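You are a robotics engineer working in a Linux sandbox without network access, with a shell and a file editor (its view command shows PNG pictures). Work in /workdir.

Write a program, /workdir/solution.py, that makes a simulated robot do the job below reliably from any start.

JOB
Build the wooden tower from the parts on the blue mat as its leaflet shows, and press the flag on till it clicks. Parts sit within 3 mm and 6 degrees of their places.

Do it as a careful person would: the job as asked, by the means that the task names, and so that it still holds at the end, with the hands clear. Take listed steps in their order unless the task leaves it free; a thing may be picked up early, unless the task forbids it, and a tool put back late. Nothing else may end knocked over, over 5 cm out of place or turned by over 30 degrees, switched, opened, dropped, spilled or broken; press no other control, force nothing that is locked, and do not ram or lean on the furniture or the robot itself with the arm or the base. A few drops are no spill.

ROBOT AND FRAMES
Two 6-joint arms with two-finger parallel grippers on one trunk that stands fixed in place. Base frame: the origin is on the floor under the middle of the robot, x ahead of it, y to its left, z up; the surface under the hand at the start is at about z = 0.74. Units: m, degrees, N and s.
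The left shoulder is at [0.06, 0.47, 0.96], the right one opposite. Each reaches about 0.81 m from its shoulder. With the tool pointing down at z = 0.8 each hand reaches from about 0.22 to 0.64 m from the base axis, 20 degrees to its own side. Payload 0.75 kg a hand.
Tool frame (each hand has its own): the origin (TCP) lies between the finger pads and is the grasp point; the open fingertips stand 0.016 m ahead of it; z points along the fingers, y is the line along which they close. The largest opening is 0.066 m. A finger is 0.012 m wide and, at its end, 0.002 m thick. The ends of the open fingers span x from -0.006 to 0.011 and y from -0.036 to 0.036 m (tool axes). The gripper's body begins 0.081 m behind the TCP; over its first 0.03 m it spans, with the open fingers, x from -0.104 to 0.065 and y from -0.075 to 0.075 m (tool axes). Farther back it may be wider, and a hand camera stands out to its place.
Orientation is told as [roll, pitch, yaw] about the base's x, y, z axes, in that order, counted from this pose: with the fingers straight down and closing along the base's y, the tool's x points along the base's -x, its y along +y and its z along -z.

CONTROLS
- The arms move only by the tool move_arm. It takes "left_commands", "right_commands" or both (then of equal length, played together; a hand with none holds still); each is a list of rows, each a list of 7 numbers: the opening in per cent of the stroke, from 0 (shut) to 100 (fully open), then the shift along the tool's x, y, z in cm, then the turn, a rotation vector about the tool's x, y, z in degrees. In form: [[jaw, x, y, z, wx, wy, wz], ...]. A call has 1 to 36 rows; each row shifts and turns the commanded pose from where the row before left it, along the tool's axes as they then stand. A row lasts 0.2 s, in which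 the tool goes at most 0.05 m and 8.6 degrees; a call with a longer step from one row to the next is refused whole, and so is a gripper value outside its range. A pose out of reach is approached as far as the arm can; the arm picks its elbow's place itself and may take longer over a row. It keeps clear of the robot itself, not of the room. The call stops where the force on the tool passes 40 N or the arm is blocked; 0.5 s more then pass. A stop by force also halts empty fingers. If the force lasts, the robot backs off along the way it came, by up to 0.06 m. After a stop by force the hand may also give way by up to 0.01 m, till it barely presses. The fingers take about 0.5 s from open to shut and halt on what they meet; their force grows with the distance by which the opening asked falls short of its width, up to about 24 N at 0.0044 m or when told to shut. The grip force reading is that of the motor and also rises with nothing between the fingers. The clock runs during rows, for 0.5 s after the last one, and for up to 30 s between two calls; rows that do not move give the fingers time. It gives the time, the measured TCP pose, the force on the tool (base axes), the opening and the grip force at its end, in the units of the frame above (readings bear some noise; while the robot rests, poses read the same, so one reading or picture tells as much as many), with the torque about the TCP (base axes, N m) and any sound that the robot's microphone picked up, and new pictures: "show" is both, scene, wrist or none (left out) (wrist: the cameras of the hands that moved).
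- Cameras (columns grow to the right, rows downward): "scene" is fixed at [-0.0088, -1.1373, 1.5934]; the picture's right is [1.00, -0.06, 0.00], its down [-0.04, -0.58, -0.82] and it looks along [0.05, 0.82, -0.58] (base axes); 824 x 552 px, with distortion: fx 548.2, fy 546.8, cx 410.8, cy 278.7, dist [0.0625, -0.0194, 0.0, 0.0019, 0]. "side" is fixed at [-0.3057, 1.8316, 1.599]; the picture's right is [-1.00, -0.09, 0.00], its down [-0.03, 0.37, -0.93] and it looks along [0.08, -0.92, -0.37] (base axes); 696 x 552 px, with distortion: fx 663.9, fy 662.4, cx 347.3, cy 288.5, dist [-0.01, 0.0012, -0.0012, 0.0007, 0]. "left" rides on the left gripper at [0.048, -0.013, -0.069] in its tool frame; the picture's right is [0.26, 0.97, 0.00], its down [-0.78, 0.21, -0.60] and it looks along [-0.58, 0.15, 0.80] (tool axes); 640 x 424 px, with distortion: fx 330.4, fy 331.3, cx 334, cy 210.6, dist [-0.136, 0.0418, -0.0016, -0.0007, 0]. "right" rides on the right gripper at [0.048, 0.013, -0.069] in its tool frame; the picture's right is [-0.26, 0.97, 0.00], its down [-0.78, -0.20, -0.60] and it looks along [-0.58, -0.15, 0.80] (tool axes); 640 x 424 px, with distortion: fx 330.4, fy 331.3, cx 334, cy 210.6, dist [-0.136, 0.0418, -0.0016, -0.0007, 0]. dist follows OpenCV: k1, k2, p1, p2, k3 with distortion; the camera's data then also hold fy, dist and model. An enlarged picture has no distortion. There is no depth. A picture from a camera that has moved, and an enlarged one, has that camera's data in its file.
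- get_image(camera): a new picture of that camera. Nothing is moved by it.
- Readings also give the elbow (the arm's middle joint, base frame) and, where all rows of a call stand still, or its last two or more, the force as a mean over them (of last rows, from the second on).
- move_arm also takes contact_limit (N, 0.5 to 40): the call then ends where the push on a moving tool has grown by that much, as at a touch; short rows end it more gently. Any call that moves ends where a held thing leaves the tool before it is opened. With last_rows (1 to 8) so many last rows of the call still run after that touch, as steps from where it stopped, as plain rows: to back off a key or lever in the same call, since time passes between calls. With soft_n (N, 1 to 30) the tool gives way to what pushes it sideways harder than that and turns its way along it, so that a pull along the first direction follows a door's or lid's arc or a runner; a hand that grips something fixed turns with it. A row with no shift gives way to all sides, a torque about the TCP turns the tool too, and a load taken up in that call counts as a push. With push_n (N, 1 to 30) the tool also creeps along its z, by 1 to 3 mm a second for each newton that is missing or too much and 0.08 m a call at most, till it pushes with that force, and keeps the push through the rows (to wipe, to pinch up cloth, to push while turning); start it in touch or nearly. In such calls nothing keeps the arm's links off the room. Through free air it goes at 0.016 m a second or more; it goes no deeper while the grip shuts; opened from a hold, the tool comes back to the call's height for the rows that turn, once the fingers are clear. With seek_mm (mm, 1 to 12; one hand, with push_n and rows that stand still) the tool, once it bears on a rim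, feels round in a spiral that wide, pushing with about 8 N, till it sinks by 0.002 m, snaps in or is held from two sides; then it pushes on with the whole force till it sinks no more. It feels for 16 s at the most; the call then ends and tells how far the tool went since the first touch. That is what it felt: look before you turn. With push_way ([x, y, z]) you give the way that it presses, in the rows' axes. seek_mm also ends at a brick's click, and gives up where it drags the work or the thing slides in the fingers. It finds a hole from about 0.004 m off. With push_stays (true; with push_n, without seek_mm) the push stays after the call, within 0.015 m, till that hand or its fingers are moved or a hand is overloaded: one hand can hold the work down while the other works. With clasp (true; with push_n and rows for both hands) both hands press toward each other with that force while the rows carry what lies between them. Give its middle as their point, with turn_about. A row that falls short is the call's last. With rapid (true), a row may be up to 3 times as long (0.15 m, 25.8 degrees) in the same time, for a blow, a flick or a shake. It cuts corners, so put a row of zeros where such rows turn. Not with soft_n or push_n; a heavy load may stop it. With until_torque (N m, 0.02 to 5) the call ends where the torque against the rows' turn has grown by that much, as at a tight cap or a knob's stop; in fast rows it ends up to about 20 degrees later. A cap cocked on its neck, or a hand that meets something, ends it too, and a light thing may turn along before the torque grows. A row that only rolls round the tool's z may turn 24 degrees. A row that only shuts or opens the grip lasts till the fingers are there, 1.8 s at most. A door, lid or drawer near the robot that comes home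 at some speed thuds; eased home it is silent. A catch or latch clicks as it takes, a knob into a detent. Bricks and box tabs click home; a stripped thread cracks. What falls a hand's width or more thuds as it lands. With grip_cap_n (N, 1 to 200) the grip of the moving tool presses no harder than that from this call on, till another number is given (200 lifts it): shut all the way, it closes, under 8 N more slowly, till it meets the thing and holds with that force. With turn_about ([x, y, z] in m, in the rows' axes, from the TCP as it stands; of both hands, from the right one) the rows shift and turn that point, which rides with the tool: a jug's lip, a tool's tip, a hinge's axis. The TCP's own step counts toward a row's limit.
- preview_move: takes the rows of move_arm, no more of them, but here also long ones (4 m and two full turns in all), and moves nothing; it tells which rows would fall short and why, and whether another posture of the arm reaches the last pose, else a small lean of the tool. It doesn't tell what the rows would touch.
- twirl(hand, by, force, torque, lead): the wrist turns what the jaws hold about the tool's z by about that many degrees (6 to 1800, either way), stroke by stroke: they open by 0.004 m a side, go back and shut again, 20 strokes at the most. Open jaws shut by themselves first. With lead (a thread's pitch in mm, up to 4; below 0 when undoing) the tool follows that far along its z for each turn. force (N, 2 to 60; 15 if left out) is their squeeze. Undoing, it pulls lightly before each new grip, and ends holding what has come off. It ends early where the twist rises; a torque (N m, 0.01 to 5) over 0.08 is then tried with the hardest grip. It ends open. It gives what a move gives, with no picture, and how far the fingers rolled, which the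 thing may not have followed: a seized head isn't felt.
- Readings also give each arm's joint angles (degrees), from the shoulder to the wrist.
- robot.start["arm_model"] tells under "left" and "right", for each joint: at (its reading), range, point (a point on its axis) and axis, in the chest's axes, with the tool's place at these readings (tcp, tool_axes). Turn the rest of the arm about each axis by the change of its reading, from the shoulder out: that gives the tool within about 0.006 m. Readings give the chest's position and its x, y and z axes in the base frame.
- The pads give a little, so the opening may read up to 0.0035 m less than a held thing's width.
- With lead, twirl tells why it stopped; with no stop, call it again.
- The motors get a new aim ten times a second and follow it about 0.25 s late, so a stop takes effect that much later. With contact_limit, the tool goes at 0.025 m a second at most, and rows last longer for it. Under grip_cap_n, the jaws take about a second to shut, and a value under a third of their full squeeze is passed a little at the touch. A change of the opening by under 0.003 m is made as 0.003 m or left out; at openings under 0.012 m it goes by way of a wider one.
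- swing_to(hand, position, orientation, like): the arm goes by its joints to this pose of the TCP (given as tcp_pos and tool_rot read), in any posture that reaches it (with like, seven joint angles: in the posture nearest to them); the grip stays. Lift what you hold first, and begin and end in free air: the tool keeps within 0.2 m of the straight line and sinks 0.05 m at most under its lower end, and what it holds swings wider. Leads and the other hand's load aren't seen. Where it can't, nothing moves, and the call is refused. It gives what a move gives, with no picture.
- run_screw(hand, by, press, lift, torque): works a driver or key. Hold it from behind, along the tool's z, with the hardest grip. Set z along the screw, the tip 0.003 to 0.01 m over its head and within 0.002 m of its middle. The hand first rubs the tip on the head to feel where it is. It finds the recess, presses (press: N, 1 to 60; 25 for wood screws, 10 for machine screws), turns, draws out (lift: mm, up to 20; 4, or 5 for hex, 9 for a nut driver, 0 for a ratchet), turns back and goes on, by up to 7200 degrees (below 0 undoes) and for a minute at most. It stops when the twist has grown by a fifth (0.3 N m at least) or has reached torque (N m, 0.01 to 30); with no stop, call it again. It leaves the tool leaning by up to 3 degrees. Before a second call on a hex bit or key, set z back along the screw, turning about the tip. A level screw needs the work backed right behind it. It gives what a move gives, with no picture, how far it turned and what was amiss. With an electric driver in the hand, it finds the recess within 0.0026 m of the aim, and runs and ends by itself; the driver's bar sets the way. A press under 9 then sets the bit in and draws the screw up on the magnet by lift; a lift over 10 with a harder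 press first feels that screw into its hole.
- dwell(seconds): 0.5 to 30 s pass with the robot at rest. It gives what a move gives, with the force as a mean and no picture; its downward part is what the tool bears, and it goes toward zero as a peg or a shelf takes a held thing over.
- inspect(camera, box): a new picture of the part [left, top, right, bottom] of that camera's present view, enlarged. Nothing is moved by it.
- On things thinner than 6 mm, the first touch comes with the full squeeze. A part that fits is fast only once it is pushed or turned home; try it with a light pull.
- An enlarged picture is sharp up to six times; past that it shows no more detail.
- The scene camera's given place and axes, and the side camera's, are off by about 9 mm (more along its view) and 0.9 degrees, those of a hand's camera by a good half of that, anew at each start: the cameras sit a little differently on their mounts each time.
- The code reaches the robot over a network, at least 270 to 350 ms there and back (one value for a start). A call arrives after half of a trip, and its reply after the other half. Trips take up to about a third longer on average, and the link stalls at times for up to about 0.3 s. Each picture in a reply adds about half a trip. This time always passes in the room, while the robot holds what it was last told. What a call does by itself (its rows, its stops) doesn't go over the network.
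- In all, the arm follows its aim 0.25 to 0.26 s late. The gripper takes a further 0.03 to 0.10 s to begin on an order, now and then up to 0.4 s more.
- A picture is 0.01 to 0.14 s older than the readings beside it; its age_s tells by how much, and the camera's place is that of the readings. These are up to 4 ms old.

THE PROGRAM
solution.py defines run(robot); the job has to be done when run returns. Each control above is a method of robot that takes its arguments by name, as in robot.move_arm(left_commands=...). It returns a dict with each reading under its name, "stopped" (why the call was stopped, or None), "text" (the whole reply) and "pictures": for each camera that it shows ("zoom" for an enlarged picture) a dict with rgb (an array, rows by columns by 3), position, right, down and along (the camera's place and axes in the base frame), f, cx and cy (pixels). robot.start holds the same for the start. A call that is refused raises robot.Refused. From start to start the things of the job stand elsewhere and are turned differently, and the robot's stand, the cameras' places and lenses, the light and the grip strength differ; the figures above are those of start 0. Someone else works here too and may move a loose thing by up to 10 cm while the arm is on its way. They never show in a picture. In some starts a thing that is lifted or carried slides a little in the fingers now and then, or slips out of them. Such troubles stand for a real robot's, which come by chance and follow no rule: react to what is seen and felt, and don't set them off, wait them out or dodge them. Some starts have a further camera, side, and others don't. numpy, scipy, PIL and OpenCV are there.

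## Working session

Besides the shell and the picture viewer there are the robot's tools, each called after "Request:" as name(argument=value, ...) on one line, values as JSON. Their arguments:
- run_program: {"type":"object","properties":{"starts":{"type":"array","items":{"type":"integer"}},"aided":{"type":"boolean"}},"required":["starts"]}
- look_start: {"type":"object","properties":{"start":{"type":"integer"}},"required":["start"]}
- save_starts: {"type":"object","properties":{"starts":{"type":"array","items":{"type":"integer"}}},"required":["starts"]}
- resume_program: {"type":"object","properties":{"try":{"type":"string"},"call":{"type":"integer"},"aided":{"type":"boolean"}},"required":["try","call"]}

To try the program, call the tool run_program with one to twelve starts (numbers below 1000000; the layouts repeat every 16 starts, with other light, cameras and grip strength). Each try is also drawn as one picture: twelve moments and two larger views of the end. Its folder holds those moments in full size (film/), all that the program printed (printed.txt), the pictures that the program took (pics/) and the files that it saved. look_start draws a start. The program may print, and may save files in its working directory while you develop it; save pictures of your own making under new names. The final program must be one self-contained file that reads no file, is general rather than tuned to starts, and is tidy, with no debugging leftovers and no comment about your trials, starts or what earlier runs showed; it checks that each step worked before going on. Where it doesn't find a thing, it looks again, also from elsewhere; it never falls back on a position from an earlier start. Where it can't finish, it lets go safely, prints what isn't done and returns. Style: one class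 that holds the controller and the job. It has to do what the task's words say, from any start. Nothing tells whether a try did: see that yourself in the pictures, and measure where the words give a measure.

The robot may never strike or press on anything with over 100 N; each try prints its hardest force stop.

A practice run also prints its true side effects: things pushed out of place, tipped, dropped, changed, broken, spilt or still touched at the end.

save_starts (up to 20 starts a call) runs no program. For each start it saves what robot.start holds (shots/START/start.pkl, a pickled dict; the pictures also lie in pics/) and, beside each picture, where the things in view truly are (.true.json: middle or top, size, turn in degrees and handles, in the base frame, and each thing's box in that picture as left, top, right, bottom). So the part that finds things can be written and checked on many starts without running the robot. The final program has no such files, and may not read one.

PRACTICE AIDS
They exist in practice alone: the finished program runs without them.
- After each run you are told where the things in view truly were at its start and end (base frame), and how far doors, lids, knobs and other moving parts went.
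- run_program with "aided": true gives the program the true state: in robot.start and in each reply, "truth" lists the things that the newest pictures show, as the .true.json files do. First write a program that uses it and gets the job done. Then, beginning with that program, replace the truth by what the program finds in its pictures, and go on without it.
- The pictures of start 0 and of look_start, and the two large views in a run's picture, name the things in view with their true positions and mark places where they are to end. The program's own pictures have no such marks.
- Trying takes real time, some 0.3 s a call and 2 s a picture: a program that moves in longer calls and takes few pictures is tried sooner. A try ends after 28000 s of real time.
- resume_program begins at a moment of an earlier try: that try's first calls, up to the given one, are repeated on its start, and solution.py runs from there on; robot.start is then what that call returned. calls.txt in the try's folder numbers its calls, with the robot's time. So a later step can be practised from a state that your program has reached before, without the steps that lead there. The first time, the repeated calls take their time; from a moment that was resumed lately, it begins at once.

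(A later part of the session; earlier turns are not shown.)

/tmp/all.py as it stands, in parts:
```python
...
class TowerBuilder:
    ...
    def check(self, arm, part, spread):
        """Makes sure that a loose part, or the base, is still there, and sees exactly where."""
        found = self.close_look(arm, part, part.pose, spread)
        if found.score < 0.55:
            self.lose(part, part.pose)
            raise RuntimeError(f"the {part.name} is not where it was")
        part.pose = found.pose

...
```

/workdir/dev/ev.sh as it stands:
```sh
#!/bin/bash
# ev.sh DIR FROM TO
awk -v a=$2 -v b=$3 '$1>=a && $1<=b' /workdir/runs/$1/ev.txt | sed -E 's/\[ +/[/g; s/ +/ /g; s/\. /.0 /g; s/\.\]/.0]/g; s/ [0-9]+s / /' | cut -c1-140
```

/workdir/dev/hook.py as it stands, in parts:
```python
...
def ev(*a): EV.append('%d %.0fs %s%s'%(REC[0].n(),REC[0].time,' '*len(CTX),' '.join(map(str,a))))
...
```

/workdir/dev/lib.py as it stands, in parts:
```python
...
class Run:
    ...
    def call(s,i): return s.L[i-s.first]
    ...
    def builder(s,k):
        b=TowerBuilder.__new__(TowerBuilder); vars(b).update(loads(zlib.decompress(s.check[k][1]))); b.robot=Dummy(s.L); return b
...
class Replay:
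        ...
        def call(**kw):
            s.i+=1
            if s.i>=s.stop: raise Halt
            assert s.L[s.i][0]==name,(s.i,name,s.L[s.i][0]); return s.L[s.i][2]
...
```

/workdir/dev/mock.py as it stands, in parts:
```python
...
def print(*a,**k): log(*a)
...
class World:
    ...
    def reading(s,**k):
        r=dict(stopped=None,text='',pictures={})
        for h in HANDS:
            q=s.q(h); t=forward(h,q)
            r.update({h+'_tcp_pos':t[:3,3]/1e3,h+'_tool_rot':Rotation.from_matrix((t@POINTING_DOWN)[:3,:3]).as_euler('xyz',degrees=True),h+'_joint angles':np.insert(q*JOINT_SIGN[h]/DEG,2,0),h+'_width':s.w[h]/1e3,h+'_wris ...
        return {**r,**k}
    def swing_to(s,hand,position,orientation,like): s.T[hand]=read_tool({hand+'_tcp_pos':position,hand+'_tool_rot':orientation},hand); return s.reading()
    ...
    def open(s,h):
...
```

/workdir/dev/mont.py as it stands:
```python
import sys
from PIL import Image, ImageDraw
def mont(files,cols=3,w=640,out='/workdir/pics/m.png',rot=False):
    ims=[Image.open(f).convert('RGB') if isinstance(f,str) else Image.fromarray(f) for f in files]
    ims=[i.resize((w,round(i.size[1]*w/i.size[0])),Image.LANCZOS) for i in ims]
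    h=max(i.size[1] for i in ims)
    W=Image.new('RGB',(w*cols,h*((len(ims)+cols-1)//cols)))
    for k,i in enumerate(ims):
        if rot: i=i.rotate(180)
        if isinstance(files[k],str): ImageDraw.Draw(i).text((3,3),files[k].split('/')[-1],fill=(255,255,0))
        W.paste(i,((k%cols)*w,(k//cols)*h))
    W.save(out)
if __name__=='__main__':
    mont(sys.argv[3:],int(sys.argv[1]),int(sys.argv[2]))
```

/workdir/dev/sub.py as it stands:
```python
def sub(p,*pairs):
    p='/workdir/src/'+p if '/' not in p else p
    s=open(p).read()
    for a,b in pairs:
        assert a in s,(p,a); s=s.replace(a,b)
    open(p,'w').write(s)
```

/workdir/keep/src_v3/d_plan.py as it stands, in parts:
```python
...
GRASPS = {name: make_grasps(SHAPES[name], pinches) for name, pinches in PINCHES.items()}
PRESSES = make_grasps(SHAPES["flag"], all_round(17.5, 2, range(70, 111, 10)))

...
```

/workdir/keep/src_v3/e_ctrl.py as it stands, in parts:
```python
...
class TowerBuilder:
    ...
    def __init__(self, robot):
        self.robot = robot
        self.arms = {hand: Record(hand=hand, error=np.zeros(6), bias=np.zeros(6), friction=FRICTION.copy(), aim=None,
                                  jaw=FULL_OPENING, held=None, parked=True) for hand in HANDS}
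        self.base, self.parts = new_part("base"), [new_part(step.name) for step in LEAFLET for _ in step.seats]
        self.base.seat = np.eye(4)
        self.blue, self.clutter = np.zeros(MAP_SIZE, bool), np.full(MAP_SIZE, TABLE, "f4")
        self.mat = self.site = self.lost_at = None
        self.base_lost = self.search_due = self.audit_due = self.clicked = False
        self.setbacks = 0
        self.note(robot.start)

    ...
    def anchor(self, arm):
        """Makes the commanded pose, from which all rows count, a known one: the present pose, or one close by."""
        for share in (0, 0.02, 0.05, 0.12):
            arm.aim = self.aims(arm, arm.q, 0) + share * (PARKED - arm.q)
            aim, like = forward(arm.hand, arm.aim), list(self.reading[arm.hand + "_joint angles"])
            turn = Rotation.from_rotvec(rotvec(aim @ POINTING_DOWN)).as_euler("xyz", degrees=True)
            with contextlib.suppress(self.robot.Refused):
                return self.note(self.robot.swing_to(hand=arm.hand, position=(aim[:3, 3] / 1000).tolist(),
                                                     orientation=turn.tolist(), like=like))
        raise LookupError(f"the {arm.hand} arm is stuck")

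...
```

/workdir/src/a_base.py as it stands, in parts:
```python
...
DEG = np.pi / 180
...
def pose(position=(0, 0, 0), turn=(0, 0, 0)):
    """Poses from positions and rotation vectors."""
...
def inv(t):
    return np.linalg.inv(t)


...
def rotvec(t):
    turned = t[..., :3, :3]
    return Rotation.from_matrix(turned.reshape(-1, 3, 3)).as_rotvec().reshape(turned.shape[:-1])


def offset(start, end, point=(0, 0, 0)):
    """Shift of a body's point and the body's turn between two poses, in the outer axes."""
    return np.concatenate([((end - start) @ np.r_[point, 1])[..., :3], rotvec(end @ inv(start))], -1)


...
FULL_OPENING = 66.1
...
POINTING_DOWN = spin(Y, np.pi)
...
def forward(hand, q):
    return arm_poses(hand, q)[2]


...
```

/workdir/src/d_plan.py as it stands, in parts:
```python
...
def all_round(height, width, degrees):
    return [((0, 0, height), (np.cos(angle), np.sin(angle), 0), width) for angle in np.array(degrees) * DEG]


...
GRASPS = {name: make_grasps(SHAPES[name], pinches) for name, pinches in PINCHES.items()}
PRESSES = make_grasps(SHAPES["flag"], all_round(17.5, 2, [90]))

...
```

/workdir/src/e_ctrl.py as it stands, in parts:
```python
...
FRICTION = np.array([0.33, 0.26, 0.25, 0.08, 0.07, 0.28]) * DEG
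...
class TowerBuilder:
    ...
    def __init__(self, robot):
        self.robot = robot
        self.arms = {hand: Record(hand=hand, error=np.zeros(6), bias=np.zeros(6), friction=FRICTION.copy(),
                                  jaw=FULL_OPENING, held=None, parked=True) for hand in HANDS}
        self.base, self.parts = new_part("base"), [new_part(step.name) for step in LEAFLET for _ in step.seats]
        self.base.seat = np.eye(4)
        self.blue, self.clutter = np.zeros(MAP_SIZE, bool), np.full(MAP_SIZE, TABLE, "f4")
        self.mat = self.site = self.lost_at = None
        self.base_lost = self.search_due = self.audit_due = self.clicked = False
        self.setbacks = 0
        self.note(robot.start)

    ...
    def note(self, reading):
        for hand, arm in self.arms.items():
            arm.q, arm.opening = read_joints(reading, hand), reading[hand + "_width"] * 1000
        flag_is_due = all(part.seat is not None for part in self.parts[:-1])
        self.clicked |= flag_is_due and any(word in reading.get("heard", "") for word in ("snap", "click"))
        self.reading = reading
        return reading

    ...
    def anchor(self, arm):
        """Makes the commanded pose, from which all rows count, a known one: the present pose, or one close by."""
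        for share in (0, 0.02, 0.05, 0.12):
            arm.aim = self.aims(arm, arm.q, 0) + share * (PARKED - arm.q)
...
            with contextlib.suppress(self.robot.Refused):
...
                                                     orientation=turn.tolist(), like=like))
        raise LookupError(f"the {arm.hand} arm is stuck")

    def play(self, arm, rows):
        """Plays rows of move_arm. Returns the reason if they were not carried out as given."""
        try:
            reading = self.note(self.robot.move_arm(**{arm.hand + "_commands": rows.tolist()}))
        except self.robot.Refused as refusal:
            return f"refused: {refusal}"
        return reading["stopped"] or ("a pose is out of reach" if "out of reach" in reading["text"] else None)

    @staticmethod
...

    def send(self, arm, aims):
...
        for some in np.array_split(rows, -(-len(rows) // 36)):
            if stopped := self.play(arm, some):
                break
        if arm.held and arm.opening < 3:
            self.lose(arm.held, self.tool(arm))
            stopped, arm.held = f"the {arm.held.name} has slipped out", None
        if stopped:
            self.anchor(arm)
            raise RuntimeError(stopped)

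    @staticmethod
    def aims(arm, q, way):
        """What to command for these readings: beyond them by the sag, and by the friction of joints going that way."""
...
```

```bash
cd /workdir && cat dev/sub.py
cat > /tmp/e1.py <<'E'
exec(open('/workdir/dev/sub.py').read())
sub('src/e_ctrl.py',
('''            aim, like = forward(arm.hand, arm.aim), list(self.reading[arm.hand + "_joint angles"])
            turn = Rotation.from_rotvec(rotvec(aim @ POINTING_DOWN)).as_euler("xyz", degrees=True)
            with contextlib.suppress(self.robot.Refused):
                return self.note(self.robot.swing_to(hand=arm.hand, position=(aim[:3, 3] / 1000).tolist(),
                                                     orientation=turn.tolist(), like=like))
''','''            arm.command, like = forward(arm.hand, arm.aim), list(self.reading[arm.hand + "_joint angles"])
            turn = Rotation.from_rotvec(rotvec(arm.command @ POINTING_DOWN)).as_euler("xyz", degrees=True)
            with contextlib.suppress(self.robot.Refused):
                return self.note(self.robot.swing_to(hand=arm.hand, position=(arm.command[:3, 3] / 1000).tolist(),
                                                     orientation=turn.tolist(), like=like))
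'''),
('''    def send(self, arm, aims):
        """Leads the commanded pose through these joint angles, a row for each or as many as it takes."""
        path = [arm.aim]
        for aim in aims:
            step = offset(*forward(arm.hand, np.array([path[-1], aim])))
            count = max(np.linalg.norm(step[:3]) / 45, np.linalg.norm(step[3:]) / (8 * DEG), 1)
            path += list(np.linspace(path[-1], aim, int(np.ceil(count)) + 1)[1:])
        poses = forward(arm.hand, np.array(path))
        steps = inv(poses[:-1]) @ poses[1:]
        rows = np.c_[np.full(len(steps), 100 * arm.jaw / FULL_OPENING).clip(0, 100), steps[:, :3, 3] / 10, rotvec(steps) / DEG]
        for some in np.array_split(rows, -(-len(rows) // 36)):
            if stopped := self.play(arm, some):
                break
        arm.aim = path[-1]
''','''    @staticmethod
    def rows_to(arm, aim):
        """Rows that lead the commanded pose to these joint angles. Each makes up for the rounding of the last."""
        way = offset(arm.command, forward(arm.hand, aim))
        count = int(np.ceil(max(np.linalg.norm(way[:3]) / 45, np.linalg.norm(way[3:]) / (8 * DEG), 1)))
        for target in forward(arm.hand, np.linspace(arm.aim, aim, count + 1)[1:]):
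            step = inv(arm.command) @ target
            shift, turn = (step[:3, 3] / 10).round(2), (rotvec(step) / DEG).round(2)
            arm.command = arm.command @ pose(10 * shift, turn * DEG)
            yield np.r_[np.clip(100 * arm.jaw / FULL_OPENING, 0, 100), shift, turn]
        arm.aim = aim

    def send(self, arm, aims):
        """Leads the commanded pose through these joint angles, and makes sure that all went well."""
        rows = np.array([row for aim in aims for row in self.rows_to(arm, aim)])
        for some in np.array_split(rows, -(-len(rows) // 36)):
            if stopped := self.play(arm, some):
                break
'''),
('friction=FRICTION.copy(), aim=None,\n','friction=FRICTION.copy(),\n'),
)
sub('src/d_plan.py',('all_round(17.5, 2, range(70, 111, 10))','all_round(17.5, 2, [90])'))
E
python3 /tmp/e1.py; sed -n 1,58p src/a_base.py; sed -n 1,200p dev/mock.py
```

```text
def sub(p,*pairs):
    p='/workdir/src/'+p if '/' not in p else p
    s=open(p).read()
    for a,b in pairs:
        assert a in s,(p,a); s=s.replace(a,b)
    open(p,'w').write(s)
"""Builds the wooden tower on the blue mat, guided by the two hand cameras.

Lengths are in millimetres and angles in radians, except in the calls to the robot.
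A pose is a 4 x 4 matrix. A part's own origin lies in the middle of its foot.
"""
import contextlib
import itertools
from types import SimpleNamespace as Record

import cv2
import numpy as np
from scipy.optimize import least_squares, lsq_linear
from scipy.spatial import ConvexHull
from scipy.spatial.transform import Rotation

DEG = np.pi / 180
X, Y, Z = np.eye(3)
HANDS = ("left", "right")

# ---------------------------------------------------------------- poses


def unit(v):
    return v / (np.linalg.norm(v, axis=-1, keepdims=True) + 1e-12)


def pose(position=(0, 0, 0), turn=(0, 0, 0)):
    """Poses from positions and rotation vectors."""
    position, turn = np.asarray(position, float), np.asarray(turn, float)
    out = np.zeros(np.broadcast_shapes(position.shape, turn.shape)[:-1] + (4, 4))
    turned = Rotation.from_rotvec(turn.reshape(-1, 3)).as_matrix()
    out[..., :3, :3] = turned.reshape(turn.shape + (3,))
    out[..., :3, 3] = position
    out[..., 3, 3] = 1
    return out


def spin(axis, angle):
    return pose(turn=np.multiply.outer(angle, axis))


def inv(t):
    return np.linalg.inv(t)


def apply(t, points):
    return points @ np.swapaxes(t[..., :3, :3], -1, -2) + t[..., None, :3, 3]


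def rotvec(t):
    turned = t[..., :3, :3]
    return Rotation.from_matrix(turned.reshape(-1, 3, 3)).as_rotvec().reshape(turned.shape[:-1])


def offset(start, end, point=(0, 0, 0)):
    """Shift of a body's point and the body's turn between two poses, in the outer axes."""
    return np.concatenate([((end - start) @ np.r_[point, 1])[..., :3], rotvec(end @ inv(start))], -1)

# mock.py SEED0 SEED1 [p_slip p_knock] : kinematic logic simulator (perception stubbed from truth)
import os; os.environ['PAR']='1'; os.environ['OMP_NUM_THREADS']='1'; os.environ['OPENBLAS_NUM_THREADS']='1'
exec(open('/workdir/dev/lib.py').read()); cv2.setNumThreads(1)
import traceback
if not os.path.exists('/tmp/mockbase.pkl'):
    R=Run('21.24'); b0=R.builder(0); L0=R.L[0][2]
    for p in L0['pictures'].values(): p['rgb']=np.zeros((424,640,3),'u1')
    pickle.dump((L0,{h:(a.mount,a.error) for h,a in b0.arms.items()},b0.blue,b0.base.pose),open('/tmp/mockbase.pkl','wb'))
L0,CAL,BLUE,_=pickle.load(open('/tmp/mockbase.pkl','rb'))
V=int(os.environ.get('V',0)); LOG=[]
def log(*a):
    LOG.append(' '.join(map(str,a)))
    if V: _print(LOG[-1],flush=True)
_print=print
def print(*a,**k): log(*a)
def radial(p): return min(np.hypot(*(p[:2]-SHOULDER[h][:2])) for h in HANDS)
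def ctx():
    f=sys._getframe(); out=[]
    while f:
        if f.f_code.co_name in vars(TowerBuilder): out.append(f.f_code.co_name)
        f=f.f_back
    return '<'.join(out[2:6])
class World:
    class Refused(Exception): pass
    def __init__(s,seed,slip,knock):
        s.rng=r=np.random.default_rng(seed); s.start=L0; s.n=0; s.slip=slip; s.knock=knock; s.things=[]; s.picks=0
        s.base=s.add('base',pose([r.uniform(480,590),r.uniform(-170,60),TABLE],r.uniform(0,7)*Z))
        yaw=r.integers(4)*np.pi/2+r.uniform(-.3,.3); s.base.pose=pose(s.base.pose[:3,3],yaw*Z)
        for st in sorted(LEAFLET,key=lambda st:-SHAPES[st.name].radius):
            for _ in st.seats:
                t=s.add(st.name,None); rest=RESTS[st.name][1+r.integers(2) if st.name=='flag' else 0]
                while True:
                    p=np.array([r.uniform(265,770),r.uniform(-400,430),TABLE])
                    if radial(p)>(740 if st.name in('arch','large leg','small leg') else 690) or (p[0]>640 and r.random()<.5): continue
                    t.pose=pose(p,r.uniform(0,7)*Z)@rest
                    if s.free(t,16): break
        s.lift={h:0 for h in HANDS}; s.T={h:read_tool(L0,h) for h in HANDS}; s.w={h:66. for h in HANDS}; s.held={h:None for h in HANDS}
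        s.victim=r.choice([t for t in s.things if t.name in('base','large leg','large deck','wide shaft')]) if r.random()<.6 else None; s.fall=None; s.hits=0
    def add(s,name,at): s.things.append(Record(name=name,shape=SHAPES[name],pose=at,seat=None)); return s.things[-1]
    def free(s,t,gap):
        c=centre_of(t.shape,t.pose); sp=span_of(t.shape,t.pose)
        for o in s.things:
            if o is t or o.pose is None: continue
            if o.name in('base','large deck') and o.pose[2,2]>.9:
                w=75 if o.name=='base' else 50
                if np.linalg.norm((abs(apply(inv(o.pose),c[None])[0,:2])-w).clip(0))<sp*.85+gap: return False
            elif np.linalg.norm((centre_of(o.shape,o.pose)-c)[:2])<.85*(sp+span_of(o.shape,o.pose))+gap: return False
        return True
    def drop(s,t,far,rests=None):
        r=s.rng; c=centre_of(t.shape,t.pose); t.seat=None
        rests=rests or [x for k,x in enumerate(RESTS[t.name]) if k==0 or x[2,2]>-.9 and (abs(x[2,2])>.5 or 'deck' not in t.name) or 'deck' in t.name and k==1]
        for k in range(1000):
            p=np.r_[c[:2]+r.normal(0,far*(1+k/20),2),TABLE]
            if p[0]<250 or radial(p)>700: continue
            t.pose=pose(p,r.uniform(0,7)*Z)@rests[r.integers(len(rests))]
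            if s.free(t,3): break
        log('  [world]',t.name,'lies at',p[:2].round(),'up',t.pose[2,:3].round(1))
    def q(s,h):
        q=backward(h,pose(s.lift[h]*Z)@s.T[h]); q=q-sag(h,q-sag(h,q))-b.arms[h].bias; q[1]=min(q[1],70.5*DEG); return q
    def tool(s,h): return forward(h,s.q(h)+CAL[h][1])
    def reading(s,**k):
        r=dict(stopped=None,text='',pictures={})
        for h in HANDS:
            q=s.q(h); t=forward(h,q)
            r.update({h+'_tcp_pos':t[:3,3]/1e3,h+'_tool_rot':Rotation.from_matrix((t@POINTING_DOWN)[:3,:3]).as_euler('xyz',degrees=True),h+'_joint angles':np.insert(q*JOINT_SIGN[h]/DEG,2,0),h+'_width':s.w[h]/1e3,h+'_wrist_force':[0,0,0]})
        return {**r,**k}
    def swing_to(s,hand,position,orientation,like): s.T[hand]=read_tool({hand+'_tcp_pos':position,hand+'_tool_rot':orientation},hand); return s.reading()
    def shut(s,h):
        if 'press' in ctx(): s.w[h]=1; return
        tool=s.tool(h); line=grid((1,6),np.arange(-s.w[h]/2,s.w[h]/2,.5),(9,14)); s.w[h]=0
        for t in s.things:
            m=within(t.shape,apply(inv(t.pose)@tool,line),0)
            if m.any():
                s.w[h]=np.ptp(line[m,1]); s.held[h]=(t,inv(tool)@t.pose); t.seat=None; s.picks+=1
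                if t is not s.base and s.rng.random()<s.slip: s.fall=8
                return
    def open(s,h):
        t=s.held[h][0]; s.held[h]=None; s.fall=None
        for st in LEAFLET:
            for seat in st.seats if st.name==t.name else ():
                for at in seat@(t.shape.alike if len(st.seats)>1 else QUARTER_TURNS):
                    if (abs(offset(s.base.pose@at,t.pose))<np.array([2,2,5,.06,.06,.1])*(3 if t.name=='flag' else 1)).all():
                        t.seat=at; t.pose=s.base.pose@at
                        if s.rng.random()<s.knock and t.name!='flag':
                            o=s.rng.choice([o for o in s.things if o.seat is not None and o.seat[2,3]>=at[2,3]-(70 if t.name=='large deck' else 0)]); log('  [world] knocks out',o.name); s.drop(o,30)
                        return
        low=apply(t.pose,t.shape.corners)[:,2].min()-TABLE
        if low>4: log('!! RELEASED',t.name,'%.0f high'%low,ctx()); s.hits+=1
        rest=max((x@a for x in RESTS[t.name] for a in t.shape.alike),key=lambda x:x[2,:3]@t.pose[2,:3]); dot=rest[2,:3]@t.pose[2,:3]
        if dot>.99 or t.name in('dome','flag') and abs(t.pose[2,2]-rest[2,2])<.1:
            c=centre_of(t.shape,t.pose); fix=pose(turn=np.cross((t.pose@np.r_[rest[2,:3],0])[:3],Z)*(dot>.99)); t.pose=pose([*c[:2],TABLE])@grounded(t.shape,fix@t.pose)
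        elif t.pose[2,2]>.85 or 'deck' in t.name and t.pose[2,2]>.1: s.drop(t,8,RESTS[t.name][:1])
        else: s.drop(t,12,[x for x in RESTS[t.name] if x[2,2]>-.1 and (x[2,2]>.9 or 'deck' not in t.name)])
    def collide(s,h):
        tool=s.tool(h); held=s.held[h]; pts=arm_points(h,s.q(h)+CAL[h][1],hand_points(s.w[h])); n=len(pts)
        if held and held[0] is not s.base: pts=np.r_[pts,apply(held[0].pose,held[0].shape.corners)]
        if pts[:n,2].min()<TABLE-3.5 or pts[:,2].min()<TABLE-4.5: return 'table %.0f'%(TABLE-pts[:,2].min())
        for t in s.things:
            if held and (t is held[0] or held[0] is s.base and t.seat is not None): continue
            near=np.flatnonzero(np.linalg.norm(pts-centre_of(t.shape,t.pose),axis=1)<t.shape.radius)
            if len(near):
                m=within(t.shape,apply(inv(t.pose),pts[near]),-1)&((near<n)|(t.seat is None and t is not s.base)|('insert' not in ctx() and 'press' not in ctx() and 'let_go' not in ctx()))
                if m.any(): k=near[m][0]; return '%s by %s'%(t.name,'finger' if k<len(FINGER_POINTS) else 'hand' if k<len(HAND_POINTS) else 'forearm' if k<n else 'load')
    def move_arm(s,**k):
        s.n+=1; hit=None; out={}
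        for h in HANDS:
            for row in k.get(h+'_commands',[]):
                assert np.linalg.norm(row[1:4])<5 and np.linalg.norm(row[4:])<8.6 and 0<=row[0]<=100
                s.T[h]=s.T[h]@pose(np.array(row[1:4])*10,np.array(row[4:])*DEG); s.lift[h]=0; tool=s.tool(h)
                if s.held[h]:
                    t,ih=s.held[h]
                    for at in [s.base.pose@x for st in LEAFLET if st.name==t.name for x in st.seats]:
                        d=(tool@ih-at)[:3,3]
                        if abs(d[:2]).max()<4 and -25<d[2]<0: s.lift[h]=-d[2]; tool=s.tool(h)
                if row[0]:
                    if s.held[h]: s.open(h)
                    s.w[h]=row[0]*.661
                elif not s.held[h] and s.w[h]: s.shut(h)
                if s.held[h]:
                    t,ih=s.held[h]; t.pose=level(tool@ih) if t is s.base else tool@ih
                    for o in s.things:
                        if o.seat is not None: o.pose=s.base.pose@o.seat
                    if s.fall is not None:
                        s.fall-=1
                        if s.fall<0:
                            s.fall=None; s.held[h]=None; s.w[h]=0; log('  [world] slip',t.name); s.drop(t,40)
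                            for o in s.things:
                                if o is not t and o.seat is None and o.shape.centre[2]>15 and o.pose[2,2]>.9 and np.linalg.norm((o.pose-t.pose)[:2,3])<60: s.drop(o,15)
                            s.T[h]=forward(h,s.q(h)); return s.reading(stopped='left the tool')
                v=s.victim
                if v and np.linalg.norm(tool[:3,3]-centre_of(v.shape,v.pose))<150:
                    s.victim=None; p0=v.pose
                    for _ in range(99):
                        v.pose=pose(np.r_[s.rng.uniform(-70,70,2),0])@p0@spin(Z,s.rng.normal(0,.15))
                        if s.free(v,25 if v is s.base else 5) and radial(v.pose[:3,3])<740 and v.pose[0,3]>280: break
                        v.pose=p0
                    log('  [world] moves',v.name,(v.pose-p0)[:2,3].round())
                hit=hit or s.collide(h)
        if hit and not (hit=='flag by finger' and 'press' in ctx()): log('!! HIT',hit,ctx(),'call',s.n); s.hits+=1
        if 'press' in [sys._getframe(i).f_code.co_name for i in (2,3)]: out['heard']='snap'
        return s.reading(**out)
    def inspect(s,camera,box):
        p=L0['pictures'][camera]; z=640/(box[2]-box[0]); return {'pictures':{'zoom':dict(rgb=p['rgb'],f=p['f']*z,cx=(p['cx']-box[0])*z,cy=(p['cy']-box[1])*z)}}
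    def get_image(s,camera): return {'pictures':{camera:{k:v for k,v in L0['pictures'][camera].items() if k!='dist'}}}
_mv=make_view
def make_view(picture,camera,cover=()):
    v=_mv({k:x for k,x in picture.items() if k!='dist'},camera,cover); v.camera0=camera; return v
def fit(view,shape,guess,spread,widths=None,start=None,cover=(),attached=(),wide=2.0):
    frame=view.camera@inv(view.camera0); best=None; lim=wide*np.array(spread)+[1.5,1.5,1.5,.03,.03,.03]
    for t in W.things:
        if t.shape is shape and np.linalg.norm(centre_of(shape,frame@t.pose)-centre_of(shape,guess))<60:
            at=frame@t.pose; opts=at@shape.alike
            if t.name=='dome' and (widths is None or len(widths)!=6): opts=[TowerBuilder.keep_yaw(t,guess,at)]
            for o in opts:
                if (abs(offset(guess,o,shape.centre))<lim).all(): best=(t,o)
    at=best[1] if best else guess; bodies=[(shape,at)]+[(x,at@y) for x,y in attached]
    e=edge_points(view,bodies,view.cover+list(cover))
    if len(e.points)<8: return Record(pose=guess,score=0.,seen=0)
    seen=len(e.points)/(~hidden(edge_points(view,bodies).points,view.eye,bodies)).sum()
    if not best: return Record(pose=guess,score=.25,seen=seen)
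    others=[(t.shape,frame@t.pose) for t in W.things if t is not best[0] and not (attached and t.seat is not None)]
    sc=.8-.55*hidden(e.points[::3]+1.2*unit(view.eye-e.points[::3]),view.eye,others).mean()
    return Record(pose=nudge(at,np.r_[W.rng.normal(0,.2,3),0,0,0]),score=sc,seen=seen)
def search(view,shape,guess,spread,cover=(),attached=(),tries=3): return fit(view,shape,guess,spread,None,None,cover,attached,3.0)
def candidates(view,shape,rests,middle,reach,level,count):
    return [t.pose for t in W.things if t.shape is shape and abs(t.pose[:2,3]-middle[:2]).max()<reach and in_picture(view,project(view,centre_of(shape,t.pose))[0],12)
            and any(abs(r[2,2]-t.pose[2,2])<.2 for r in rests) and (t.pose[2,3]<TABLE+60 and t.seat is None)]
def wooden(*a): return True
def on_table(view,mask): return BLUE
def calibrate(s):
    s.base.pose=W.base.pose
    for h,a in s.arms.items(): a.mount,a.error=CAL[h]; a.lens=make_view(L0['pictures'][h],a.mount)
TowerBuilder.calibrate=calibrate
_follow=TowerBuilder.follow
def follow(s,arm,path,free=True):
    arm.friction=-0.38*abs(sag(arm.hand,np.array(path)[-1])); _follow(s,arm,path,False)
TowerBuilder.follow=follow
_pick=TowerBuilder.pick
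def pick(s,p):
    t=p.part.pose@p.grasp; log('pick',p.arm.hand,p.part.name,p.part.pose[:3,3].round(),'up',p.part.pose[2,:3].round(1),'tilt %.0f effort %.1f'%(np.degrees(np.arccos(-t[2,2].clip(-1,1))),p.effort),'twist' if not np.allclose(p.grasp,p.square_on) else '','' if p.last else '->stop %s up %.1f'%(p.goal[:2,3].round(),p.goal[2,2]),'t%.0f'%(time.process_time()-T0)); _pick(s,p)
TowerBuilder.pick=pick
_build=TowerBuilder.build
def build(s):
    try: _build(s)
    except Exception as e:
        if type(e) not in (LookupError,RuntimeError): log('!! CRASH',traceback.format_exc()[-700:])
        raise
TowerBuilder.build=build
if __name__=='__main__':
  for seed in range(int(sys.argv[1]),int(sys.argv[2])):
    LOG.clear(); T0=time.process_time(); W=World(seed,*map(float,(sys.argv[3:5] or (0,0)))); b=TowerBuilder(W); b.work()
    ok=sum(t.seat is not None for t in W.things); open('/tmp/mock_%d.txt'%seed,'w').write('\n'.join(LOG)+'\n')
    _print('seed',seed,'OK' if ok==20 else 'FAIL %d'%ok,'picks',W.picks,'hits',W.hits,'setbacks',sum('Setback' in l for l in LOG),'cpu %.0f'%(time.process_time()-T0),'|',' ; '.join(l[:110] for l in LOG if l.startswith(('!!','Stopped','While')))[:500],flush=True)
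```

```bash
cd /workdir && for s in 52 54 57 62; do echo "== $s"; n=$(grep -- "-> False" runs/025_start$s/ev.txt | head -1 | cut -d' ' -f1); dev/ev.sh 025_start$s $((n-34)) $((n+12)) | grep -v "mv miss" | sed -n '/sight \(left\|right\)/,$p' | head -14; done; dev/ev.sh 025_start56 255 300 | grep -A42 "sight \(left\|right\) arch" | head -60
```

```text
== 52
335 sight left arch [60.0 -0.0 8.0] y-90.0
337 #127 check_held refit arch sc 0.75 seen 0.75 [-0.2 0.8 0.3 -1.8 0.1 -0.5]
337 #128 sight search base sc 0.69 seen 0.34 [-0.1 -0.3 0.6 0.5 -0.0 -0.0 ]
337 #129 sight search base sc 0.81 seen 0.19 [-0.0 -0.2 -0.1 -0.2 -0.1 0.0 ]
337 -> [419.3 41.6 748.7] y-89.4
337 insert left [419.3 41.6 748.7] y-89.4 6
344 -> True
345 #130 check_held refit arch sc 0.78 seen 0.75 [0.9 -0.2 -1.1 -0.8 0.1 -1.0 ]
345 leave_seated left
== 54
419 sight left small leg [27.0 27.0 75.0] y180.0
421 #226 check_held refit small leg sc 0.78 seen 0.97 [0.0 -0.4 -0.2 -0.6 -0.1 -0.1]
421 #227 sight search base sc 0.76 seen 0.34 [1.0 -0.1 -0.1 0.4 -0.1 0.0 ]
421 #228 sight search large deck sc 0.79 seen 0.47 [0.1 -0.0 -0.1 0.1 -0.2 0.1]
421 -> [335.7 19.1 814.9] y-91.4
421 insert left [335.7 19.1 814.9] y-91.4 5
449 -> False
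450 sight left small leg [27.0 27.0 75.0] y180.0
452 #229 check_held refit small leg sc 0.78 seen 0.97 [0.2 -0.0 -0.2 -0.2 0.7 -0.0 ]
452 #230 sight search base sc 0.74 seen 0.35 [0.0 -0.7 -0.2 0.5 -0.0 -0.1]
452 #231 sight search large deck sc 0.78 seen 0.47 [0.1 -0.1 -0.1 -0.1 -0.2 -0.0 ]
452 -> [335.9 18.3 814.8] y-91.5
452 insert left [335.9 18.3 814.8] y-91.5 5
== 57
569 sight right cabin [0.0 0.0 242.0] y0.0
571 #422 check_held refit cabin sc 0.77 seen 0.99 [-0.3 -0.1 1.9 -0.5 -0.1 -0.5]
571 #423 sight search base sc 0.75 seen 0.61 [0.3 -1.7 0.2 0.6 0.4 0.5]
571 #424 sight search narrow shaft sc 0.80 seen 1.00 [0.1 -0.1 0.2 -0.2 -0.3 -0.8]
571 -> [366.2 19.1 982.4] y1.7
571 insert right [366.2 19.1 982.4] y1.7 8
593 -> False
594 sight right cabin [0.0 0.0 242.0] y0.0
596 #425 check_held refit cabin sc 0.75 seen 0.99 [-0.0 0.0 0.1 -0.2 0.1 0.3]
596 #426 sight search base sc 0.73 seen 0.63 [0.8 -0.1 1.2 0.3 0.2 0.0 ]
596 #427 sight search narrow shaft sc 0.80 seen 1.00 [-0.1 -0.1 0.0 -0.2 -0.2 -0.0 ]
596 -> [366.2 20.4 983.2] y1.7
596 insert right [366.2 20.4 983.2] y1.7 8
603 -> True
== 62
280 sight left arch [-60.0 0.0 8.0] y90.0
282 #121 check_held refit arch sc 0.77 seen 1.00 [-0.5 -0.7 0.6 -1.2 -0.3 -0.0 ]
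282 #122 sight search base sc 0.77 seen 0.36 [-0.1 -0.9 1.7 -0.2 0.5 0.1]
282 #123 sight search base sc 0.83 seen 0.19 [-0.1 -0.1 -0.2 0.1 -0.0 0.1]
282 -> [305.2 -5.7 749.9] y87.9
282 insert left [305.2 -5.7 749.9] y87.9 6
312 -> False
313 sight left arch [-60.0 0.0 8.0] y-90.0
316 #124 check_held refit arch sc 0.74 seen 0.99 [-0.1 -0.4 0.3 1.5 -0.1 0.6]
316 #125 sight search base sc 0.79 seen 0.18 [0.5 -0.6 2.4 -0.1 0.1 0.1]
316 #126 sight search base sc 0.82 seen 0.13 [-0.0 0.1 -0.2 -0.1 -0.1 -0.0 ]
316 -> [305.6 -6.2 750.2] y-92.0
316 insert left [305.6 -6.2 750.2] y-92.0 6
262 sight right arch [-60.0 0.0 8.0] y-90.0
265 #104 check_held refit arch sc 0.79 seen 0.69 [1.2 -0.1 0.2 -1.0 0.2 0.7]
265 #105 sight search base sc 0.65 seen 0.49 [-0.5 1.0 -0.2 -0.2 -0.1 0.1]
265 #106 sight search base sc 0.80 seen 0.19 [-0.2 -0.2 0.1 0.0 0.0 0.0 ]
265 -> [402.0 -28.7 748.1] y-1.5
265 insert right [402.0 -28.7 748.1] y-1.5 6
266 mv miss [4.7 -1.1 2.7 -0.2 -0.4 -0.3] F [10.7, 10.9, -1.2] w 11.2
267 mv miss [2.9 -3.0 4.2 -0.4 -0.1 -0.3] F [0.4, -2.2, 9.5] w 11.2
268 mv miss [1.6 -2.4 0.9 -0.1 0.1 -0.1] F [0.6, -4.1, 8.7] w 11.2
269 mv miss [2.1 -2.1 0.9 -0.0 0.0 -0.3] F [-11.0, -15.9, 4.4] w 11.2
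270 mv miss [2.3 -1.6 1.0 0.0 -0.0 -0.5] F [-8.0, -13.2, 3.2] w 11.2
271 mv miss [2.3 -1.4 0.9 0.0 -0.1 -0.2] F [-4.7, -10.1, 5.0] w 11.2
272 mv miss [2.5 -1.2 0.8 0.1 -0.1 -0.4] F [7.8, 6.9, 8.4] w 11.2
273 mv miss [2.8 -1.0 8.0 0.2 -0.2 -0.4] F [2.6, -1.9, 14.0] w 11.2
274 mv miss [4.3 0.6 3.8 0.2 -0.5 -0.7] F [-1.5, -4.3, 2.7] w 11.2
275 mv miss [-2.7 2.6 0.8 0.1 0.4 0.3] F [9.0, 11.5, -3.9] w 11.2
276 mv miss [-0.9 1.8 1.0 0.1 -0.1 0.3] F [7.0, 7.9, -3.6] w 11.2
277 mv miss [-0.7 1.8 0.7 0.3 -0.2 0.2] F [10.2, 13.9, -3.3] w 11.2
278 mv miss [0.1 2.5 0.5 0.5 -0.2 0.0 ] F [-9.0, -11.1, 2.1] w 11.2
279 mv miss [-0.3 1.2 0.3 0.3 -0.1 -0.0 ] F [6.8, 10.6, 1.6] w 11.2
280 mv miss [6.7 1.2 4.7 0.8 -1.2 -0.3] F [7.9, 7.2, 9.7] w 11.2
281 mv miss [2.3 4.1 1.6 0.5 -0.6 0.3] F [-0.9, -1.3, 3.5] w 11.2
282 mv miss [-0.3 2.9 2.9 0.6 -0.1 -0.0 ] F [2.1, 3.6, -4.6] w 11.2
283 mv miss [-1.2 -1.8 -2.6 -0.6 0.2 0.1] F [1.1, 1.6, 3.4] w 11.2
284 mv miss [2.6 4.8 3.5 0.9 -0.4 -0.1] F [6.6, 8.2, -5.0] w 11.2
285 mv miss [-0.7 -1.0 -0.4 -0.2 0.1 0.0 ] F [10.6, 12.9, -3.6] w 11.2
286 mv miss [1.1 1.3 0.1 0.2 -0.2 0.0 ] F [-9.4, -13.2, 0.2] w 11.2
287 mv miss [0.0 3.1 4.0 0.4 -0.4 -0.2] F [10.1, 12.3, -1.1] w 11.2
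288 mv miss [0.4 1.2 2.9 0.2 -0.1 0.1] F [-8.7, -12.7, 4.5] w 11.2
289 mv miss [-0.2 0.9 -0.8 0.0 0.2 -0.0 ] F [-9.0, -10.8, 0.6] w 11.2
290 mv miss [0.8 1.5 -0.2 0.2 0.1 -0.1] F [9.6, 12.1, -3.6] w 11.2
291 mv miss [0.8 1.5 -0.1 0.2 0.0 -0.1] F [10.6, 13.3, -3.2] w 11.2
292 mv miss [0.1 1.0 -0.4 0.1 0.1 -0.0 ] F [12.0, 15.2, -3.6] w 11.2
293 mv miss [-1.0 -2.1 -1.1 -0.5 0.1 0.1] F [6.0, 6.4, -5.5] w 11.2
294 mv miss [0.2 -0.8 2.5 0.2 -0.1 -0.0 ] F [3.4, 5.0, 11.0] w 11.2
295 mv miss [1.6 2.3 2.4 0.2 -0.4 0.2] F [-7.9, -13.5, 3.9] w 11.2
296 mv miss [0.2 1.8 3.0 0.4 -0.2 -0.0 ] F [-0.1, -0.9, -5.4] w 11.2
297 mv miss [-1.0 -2.7 -3.0 -0.3 0.3 -0.0 ] F [-1.4, -1.1, 2.5] w 11.2
298 mv miss [-0.3 -0.1 0.0 -0.5 -0.0 0.0 ] F [-6.1, -9.1, 0.9] w 11.2
299 mv miss [0.8 0.1 2.9 0.2 0.0 -0.1] F [10.2, 12.6, -2.2] w 11.2
300 mv miss [0.9 1.1 4.3 0.3 -0.3 -0.1] F [-5.8, -8.5, 7.3] w 11.2
300 -> False
```

```bash
cd /workdir && cat > /tmp/t10.py <<'E'
exec(open('/workdir/dev/lib.py').read())
def show(run,a,b,name):
    R=Run(run); mv={m[5]:m for m in R.moves}
    evs={int(l.split()[0]):l for l in open(R.dir+'/ev.txt') if 'mv miss' in l}
    for i in range(a,b):
        n,kw,r=R.call(i)
        rows=[len(v) for k,v in kw.items() if 'commands' in k]
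        ts=[(t['centre'],t.get('tilt'),t.get('yaw')) for t in r.get('truth') or [] if name in t['name'] and t['centre'][2]>.79]
        print(i,rows,' '.join(evs.get(i,'').split()[4:])[:75],ts[-1:] if ts else '')
show('25.57',572,604,'cabin'); show('25.54',422,450,'zzz')
E
python3 /tmp/t10.py
```

```text
572 [5] [-2. 0.3 2.5 -0. 0.1 0.1] F [-7.1, -10.3, -4.0] w 25.2 
573 [4] [-2.2 -0.8 2.3 0.3 -0.2 0.3] F [12.5, 16.4, 4.3] w 25.2 
574 [4] [-1.9 -0.6 0.2 -0. 0. 0. ] F [1.6, 1.9, 4.6] w 25.2 
575 [3] [-1.4 -0.2 0.5 0.1 -0. -0. ] F [-11.3, -13.6, -5.3] w 25.2 
576 [3] [-1.2 0.1 0.6 0.1 -0.1 0. ] F [-7.4, -7.3, -3.4] w 25.2 
577 [3] [-1.2 -0.1 0.6 0.1 -0.1 0. ] F [-5.6, -7.7, -2.3] w 25.2 
578 [3] [-1.1 -0.1 0.6 0.1 -0.1 0. ] F [-4.7, -5.4, -1.5] w 25.2 
579 [5] [ 0.2 1.6 3.9 0.7 0.1 -0. ] F [4.9, 7.6, 11.8] w 25.2 
580 [19] [ 0.5 1.6 3.5 0.5 -0.2 -0.3] F [5.5, 5.7, 10.7] w 25.2 
581 [3] [-0.2 0.5 -1.3 0. 0. 0.1] F [-10.2, -13.4, -4.9] w 25.2 
582 [4] [-1. -0.8 4.5 0.1 -0.2 -0. ] F [11.7, 15.3, 3.6] w 25.2 
583 [19] [-1.1 0. 2.2 0.3 0.1 -0. ] F [-6.7, -8.6, 3.0] w 25.2 
584 [3] [ 0.2 0.2 -0.6 0. 0.1 0. ] F [-6.1, -8.9, -3.0] w 25.2 
585 [4] [-0.7 -0.1 4.4 0.3 -0.1 -0.1] F [11.8, 15.9, 5.5] w 25.2 
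586 [19] [-0.1 0.7 3.2 0.7 -0.3 -0.3] F [2.6, 1.5, 8.5] w 25.2 
587 [3] [ 0. 0. 0.1 0.2 0.2 -0.3] F [-10.9, -15.2, -5.5] w 25.2 
588 [5] [-1.1 -1.5 4.4 0.3 -0.2 -0.1] F [11.4, 15.2, 4.6] w 25.2 
589 [19] [-1.2 1.1 1.8 0.4 -0. -0.1] F [-0.8, -1.1, 6.1] w 25.2 
590 [3] [-0.4 -0.8 -0.5 -0.2 0. -0.1] F [-10.4, -14.0, -5.6] w 25.2 
591 [3] [ 0. -0.6 -0.1 -0.2 -0. -0.2] F [-6.8, -8.4, -3.3] w 25.2 
592 [4] [-1.9 -0.4 4.4 0.3 -0.2 -0.1] F [10.7, 15.8, 5.1] w 25.2 
593 [19] [-0.7 0.6 4.3 0.6 -0. -0.1] F [-1.0, -1.2, 7.7] w 25.2 
594 [7]  
595 [5]  
596 []  
597 [6] [ 0.4 -2.1 -0.1 0. 0. 0.1] F [-11.7, -14.6, -7.0] w 25.2 
598 [3] [ -0.8 -3.3 -10.7 -1.1 0.7 -0.1] F [-6.1, -7.6, -4.0] w 25.2 
599 [3] [-1.6 -3. 3.2 0.1 0.1 0.1] F [8.7, 11.9, 3.6] w 25.2 
600 [3] [-0.3 -1.4 0.6 -0.1 0.2 -0.1] F [-10.0, -13.8, -6.1] w 25.2 
601 [3] [ 0.6 -0.2 0.9 0.2 -0.1 -0.2] F [-1.9, -3.1, 0.1] w 25.2 
602 [5] [-0.3 -1. -4.1 -0.2 0.3 -0.2] F [12.0, 14.4, 6.2] w 25.2 
603 [4] [-1.5 -2.1 3.6 0.3 -0. -0.2] F [12.5, 15.3, 3.6] w 25.2 
422 [3] [-0.3 0.9 1.8 -0.2 -0.2 0.2] F [5.9, -16.2, -2.1] w 14.7 
423 [4] [ 0.2 0.9 -0.3 -0.1 -0.2 0. ] F [0.7, -1.3, 3.6] w 14.7 
424 [4] [ 1.2 -0.3 2. -0.3 -0.4 0.1] F [0.1, 2.5, 2.8] w 14.7 
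425 [3] [ 1.3 -0.5 1.6 -0.3 -0.4 0. ] F [0.6, -2.7, 3.7] w 14.7 
426 [3] [ 0.9 0.2 0.4 -0. -0.3 0.1] F [-0.4, 2.1, 1.6] w 14.7 
427 [3] [ 0.8 0.3 0.1 -0. -0.2 0.1] F [0.6, -1.8, 2.2] w 14.7 
428 [3] [ 0.7 0.4 -0.1 -0. -0.2 0.1] F [-2.9, 6.1, 0.5] w 14.7 
429 [4] [ 0.1 1.9 3.1 0.2 -0.6 -0.2] F [-0.3, 0.8, 8.4] w 14.7 
430 [19] [ 0.6 1.5 3.7 -0. -0.5 -0.2] F [3.3, -8.6, -1.9] w 14.7 
431 [3] [-0.8 2.4 -1.8 0.2 0.2 0.1] F [-6.2, 15.6, -0.6] w 14.7 
432 [3] [-0. 2.4 -2.5 0.7 -0.1 -0.2] F [-3.9, 9.4, 1.4] w 14.7 
433 [3] [ 0.8 1.2 4. -0.2 -0.2 0. ] F [0.1, -0.2, -5.3] w 14.7 
434 [3] [ 0.6 1.2 -0.3 0. -0. 0. ] F [-3.2, 10.1, 1.3] w 14.7 
435 [3] [ 0.6 1. -1.6 0.1 0.1 0.1] F [-5.7, 14.8, 0.6] w 14.7 
436 [4] [ 0.6 2.4 3. 0.5 -0.5 -0.1] F [0.6, -3.4, 8.8] w 14.7 
437 [19] [ 0.2 1.1 2.7 -0. -0.4 -0.3] F [6.3, -17.9, -2.4] w 14.7 
438 [3] [-0.9 0.8 -1.6 0.3 -0.2 -0.2] F [-5.8, 15.5, -1.4] w 14.7 
439 [3] [-0.3 0.3 -0.6 0.2 -0.3 -0.2] F [-6.0, 15.1, 0.1] w 14.7 
440 [4] [ 1.1 -1.9 3.2 -0.7 -0.4 -0. ] F [-2.7, 3.2, 3.6] w 14.7 
441 [19] [ 1. 0.9 2.7 -0.1 -0.4 -0.5] F [6.3, -17.8, -1.8] w 14.7 
442 [3] [-0.1 1.2 -2.8 0.3 -0.2 -0.2] F [-1.2, 2.6, -3.4] w 14.7 
443 [3] [-0.6 0.6 -0.8 0.1 0.1 -0. ] F [-6.1, 14.1, -1.4] w 14.7 
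444 [3] [ 0.6 0.1 1.2 0.1 -0.1 -0. ] F [-0.4, 1.5, -2.0] w 14.7 
445 [5] [-0.1 1.4 3.1 0.1 -0.3 0.1] F [-4.8, 11.2, 5.8] w 14.7 
446 [19] [ 0. 1.1 3.6 -0.2 -0.4 -0.2] F [4.6, -14.6, -1.6] w 14.7 
447 [3] [-0.7 0.5 0.8 -0. -0.2 0.1] F [-7.2, 14.7, -0.8] w 14.7 
448 [5] [ 0.7 -0.5 2.4 -0.3 -0.3 0.1] F [-5.1, 13.8, 3.4] w 14.7 
449 [19] [ 2. 0.1 5. -0. -0.3 -0.2] F [4.8, -12.6, -1.7] w 14.7 
```

```bash
cd /workdir && cat > /tmp/t11.py <<'E'
exec(open('/workdir/dev/lib.py').read())
R=Run('25.57')
for k in range(2,len(R.check),5):
    b=R.builder(k); print(R.check[k][0],[ (a.friction/DEG).round(2) for a in b.arms.values()],(b.arms['right'].bias/DEG).round(2))
for hand,q0,path,aim,q,i in R.moves:
    if 594<=i<=603: print(i,'q0',(q0/DEG).round(2),'tgt',(path[-1]/DEG).round(2),'aim-tgt',((aim-path[-1])/DEG).round(2),'q-tgt',((q-path[-1])/DEG).round(2))
print(R.call(598)[2]['text'][-300:],R.call(598)[1], R.call(598)[2]['time']-R.call(597)[2]['time'])
E
python3 /tmp/t11.py
```

```text
98 [array([0.32, 0.29, 0.12, 0.12, 0.05, 0.23]), array([0.24, 0.37, 0.31, 0.04, 0.07, 0.26])] [-0.05 -0.11  0.02 -0.02 -0.    0.03]
166 [array([0.31, 0.33, 0.15, 0.11, 0.07, 0.25]), array([0.29, 0.27, 0.25, 0.05, 0.11, 0.27])] [-0.05 -0.14 -0.04 -0.05  0.14 -0.05]
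246 [array([ 0.37,  0.36, -0.01,  0.04,  0.  ,  0.19]), array([0.28, 0.27, 0.23, 0.06, 0.09, 0.31])] [-0.07 -0.13 -0.07 -0.05  0.16 -0.  ]
326 [array([0.34, 0.35, 0.11, 0.15, 0.21, 0.25]), array([0.27, 0.29, 0.21, 0.06, 0.06, 0.32])] [-0.03 -0.16 -0.05 -0.12  0.16  0.1 ]
421 [array([0.31, 0.36, 0.08, 0.12, 0.09, 0.35]), array([0.3 , 0.3 , 0.33, 0.  , 0.2 , 0.39])] [ 0.02 -0.14 -0.08 -0.15  0.17  0.18]
489 [array([0.38, 0.39, 0.11, 0.16, 0.13, 0.3 ]), array([0.24, 0.33, 0.26, 0.  , 0.01, 0.33])] [ 0.07 -0.08 -0.38 -0.19  0.49  0.23]
562 [array([0.38, 0.36, 0.23, 0.08, 0.13, 0.38]), array([0.19, 0.54, 0.42, 0.06, 0.1 , 0.26])] [ 0.2  -0.04 -0.5  -0.24  0.41  0.41]
680 [array([0.31, 0.44, 0.27, 0.03, 0.17, 0.22]), array([ 0.24,  0.4 ,  0.56, -0.05,  0.26,  0.17])] [ 0.28  0.05 -0.64 -0.4   0.21  0.4 ]
594 q0 [ 51.7   32.6   53.52  17.12  77.38 140.12] tgt [ 51.7   33.23  48.59  16.94  81.56 141.14] aim-tgt [ 0.21  0.09 -2.33 -0.28  0.72  0.85] q-tgt [-0.02 -0.38  0.55 -0.13 -0.17  0.  ]
595 q0 [ 51.68  32.85  49.14  16.81  81.38 141.14] tgt [ 46.63  32.68  49.61  17.94  82.82 136.11] aim-tgt [ 0.03 -2.09 -0.78 -0.08  0.73  0.36] q-tgt [-0.13 -0.83  0.88  0.05  0.22  0.22]
597 q0 [ 46.49  31.84  50.5   17.99  83.04 136.34] tgt [ 51.89  34.48  46.21  16.68  83.33 141.22] aim-tgt [ 0.4   0.08 -2.32 -0.29  0.67  0.84] q-tgt [-0.2  -0.47  0.84  0.13 -0.32 -0.4 ]
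598 q0 [ 51.69  34.01  47.05  16.81  83.01 140.82] tgt [ 51.89  34.06  48.68  16.74  81.33 140.75] aim-tgt [ 0.45  0.18 -0.82 -0.32  0.37  0.33] q-tgt [-0.11  0.05  1.72 -0.05 -0.48 -0.11]
599 q0 [ 51.78  34.1   50.4   16.69  80.85 140.64] tgt [ 51.89  33.81  50.46  16.79  79.84 140.4 ] aim-tgt [ 0.45 -2.09 -0.86 -0.12  0.47  0.33] q-tgt [-0.1  -0.91  0.97  0.13 -0.04 -0.17]
600 q0 [ 51.79  32.9   51.42  16.92  79.8  140.23] tgt [ 51.89  33.81  50.46  16.79  79.84 140.4 ] aim-tgt [ 0.45  0.19 -2.33 -0.32  0.69  0.94] q-tgt [-0.11 -0.22  0.26  0.15  0.14  0.02]
601 q0 [ 51.78  33.59  50.71  16.94  79.99 140.42] tgt [ 51.89  33.81  50.46  16.79  79.84 140.4 ] aim-tgt [ 0.45  0.24 -2.36 -0.32  0.48  0.63] q-tgt [-0.08 -0.2   0.23  0.08 -0.26  0.04]
602 q0 [ 51.81  33.62  50.68  16.87  79.58 140.43] tgt [ 51.89  33.62  52.23  16.86  78.31 140.03] aim-tgt [ 0.45 -0.92 -0.84 -0.22  0.48  0.33] q-tgt [-0.04 -0.06  0.83  0.05 -0.44  0.05]
603 q0 [ 51.85  33.55  53.06  16.9   77.86 140.08] tgt [ 51.89  33.49  53.89  16.93  76.82 139.66] aim-tgt [ 0.45 -2.08 -0.84 -0.22  0.48  0.33] q-tgt [-0.04 -0.94  1.    0.13 -0.31  0.06]
th: 0.0252
right_grip_force: 28.1
right_joint angles: [51.8, 34.2, 0.0, 50.4, 16.7, 80.8, 140.6]
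right_elbow: [0.195, -0.2989, 1.1751]
right joints allow a turn about the tool's z of: [30.0, -310.0]
chest position: [0.0002, 0.0, 0.9602]
chest axes: [[1.0, 0.0, 0.0], [0.0, 1.0, 0.0], [0.0, 0.0, 1.0]] {'right_commands': [[0.0, -0.6235771519529635, -0.08472266594258712, 0.4772247538983379, 0.560286431506563, -0.6878479024971276, -0.22378541165909374], [0.0, -0.256318140175739, 0.010731721843251307, 1.2047132875585134, 0.13086192156540158, -0.3211904180669063, 0.21661762410783847], [0.0, 0.0, 1.1368683772161604e-14, -1.1368683772161604e-14, -2.2677286772956936e-19, 1.1340521864742818e-15, 1.3736730938593231e-17]]} 1.400000000000091
```

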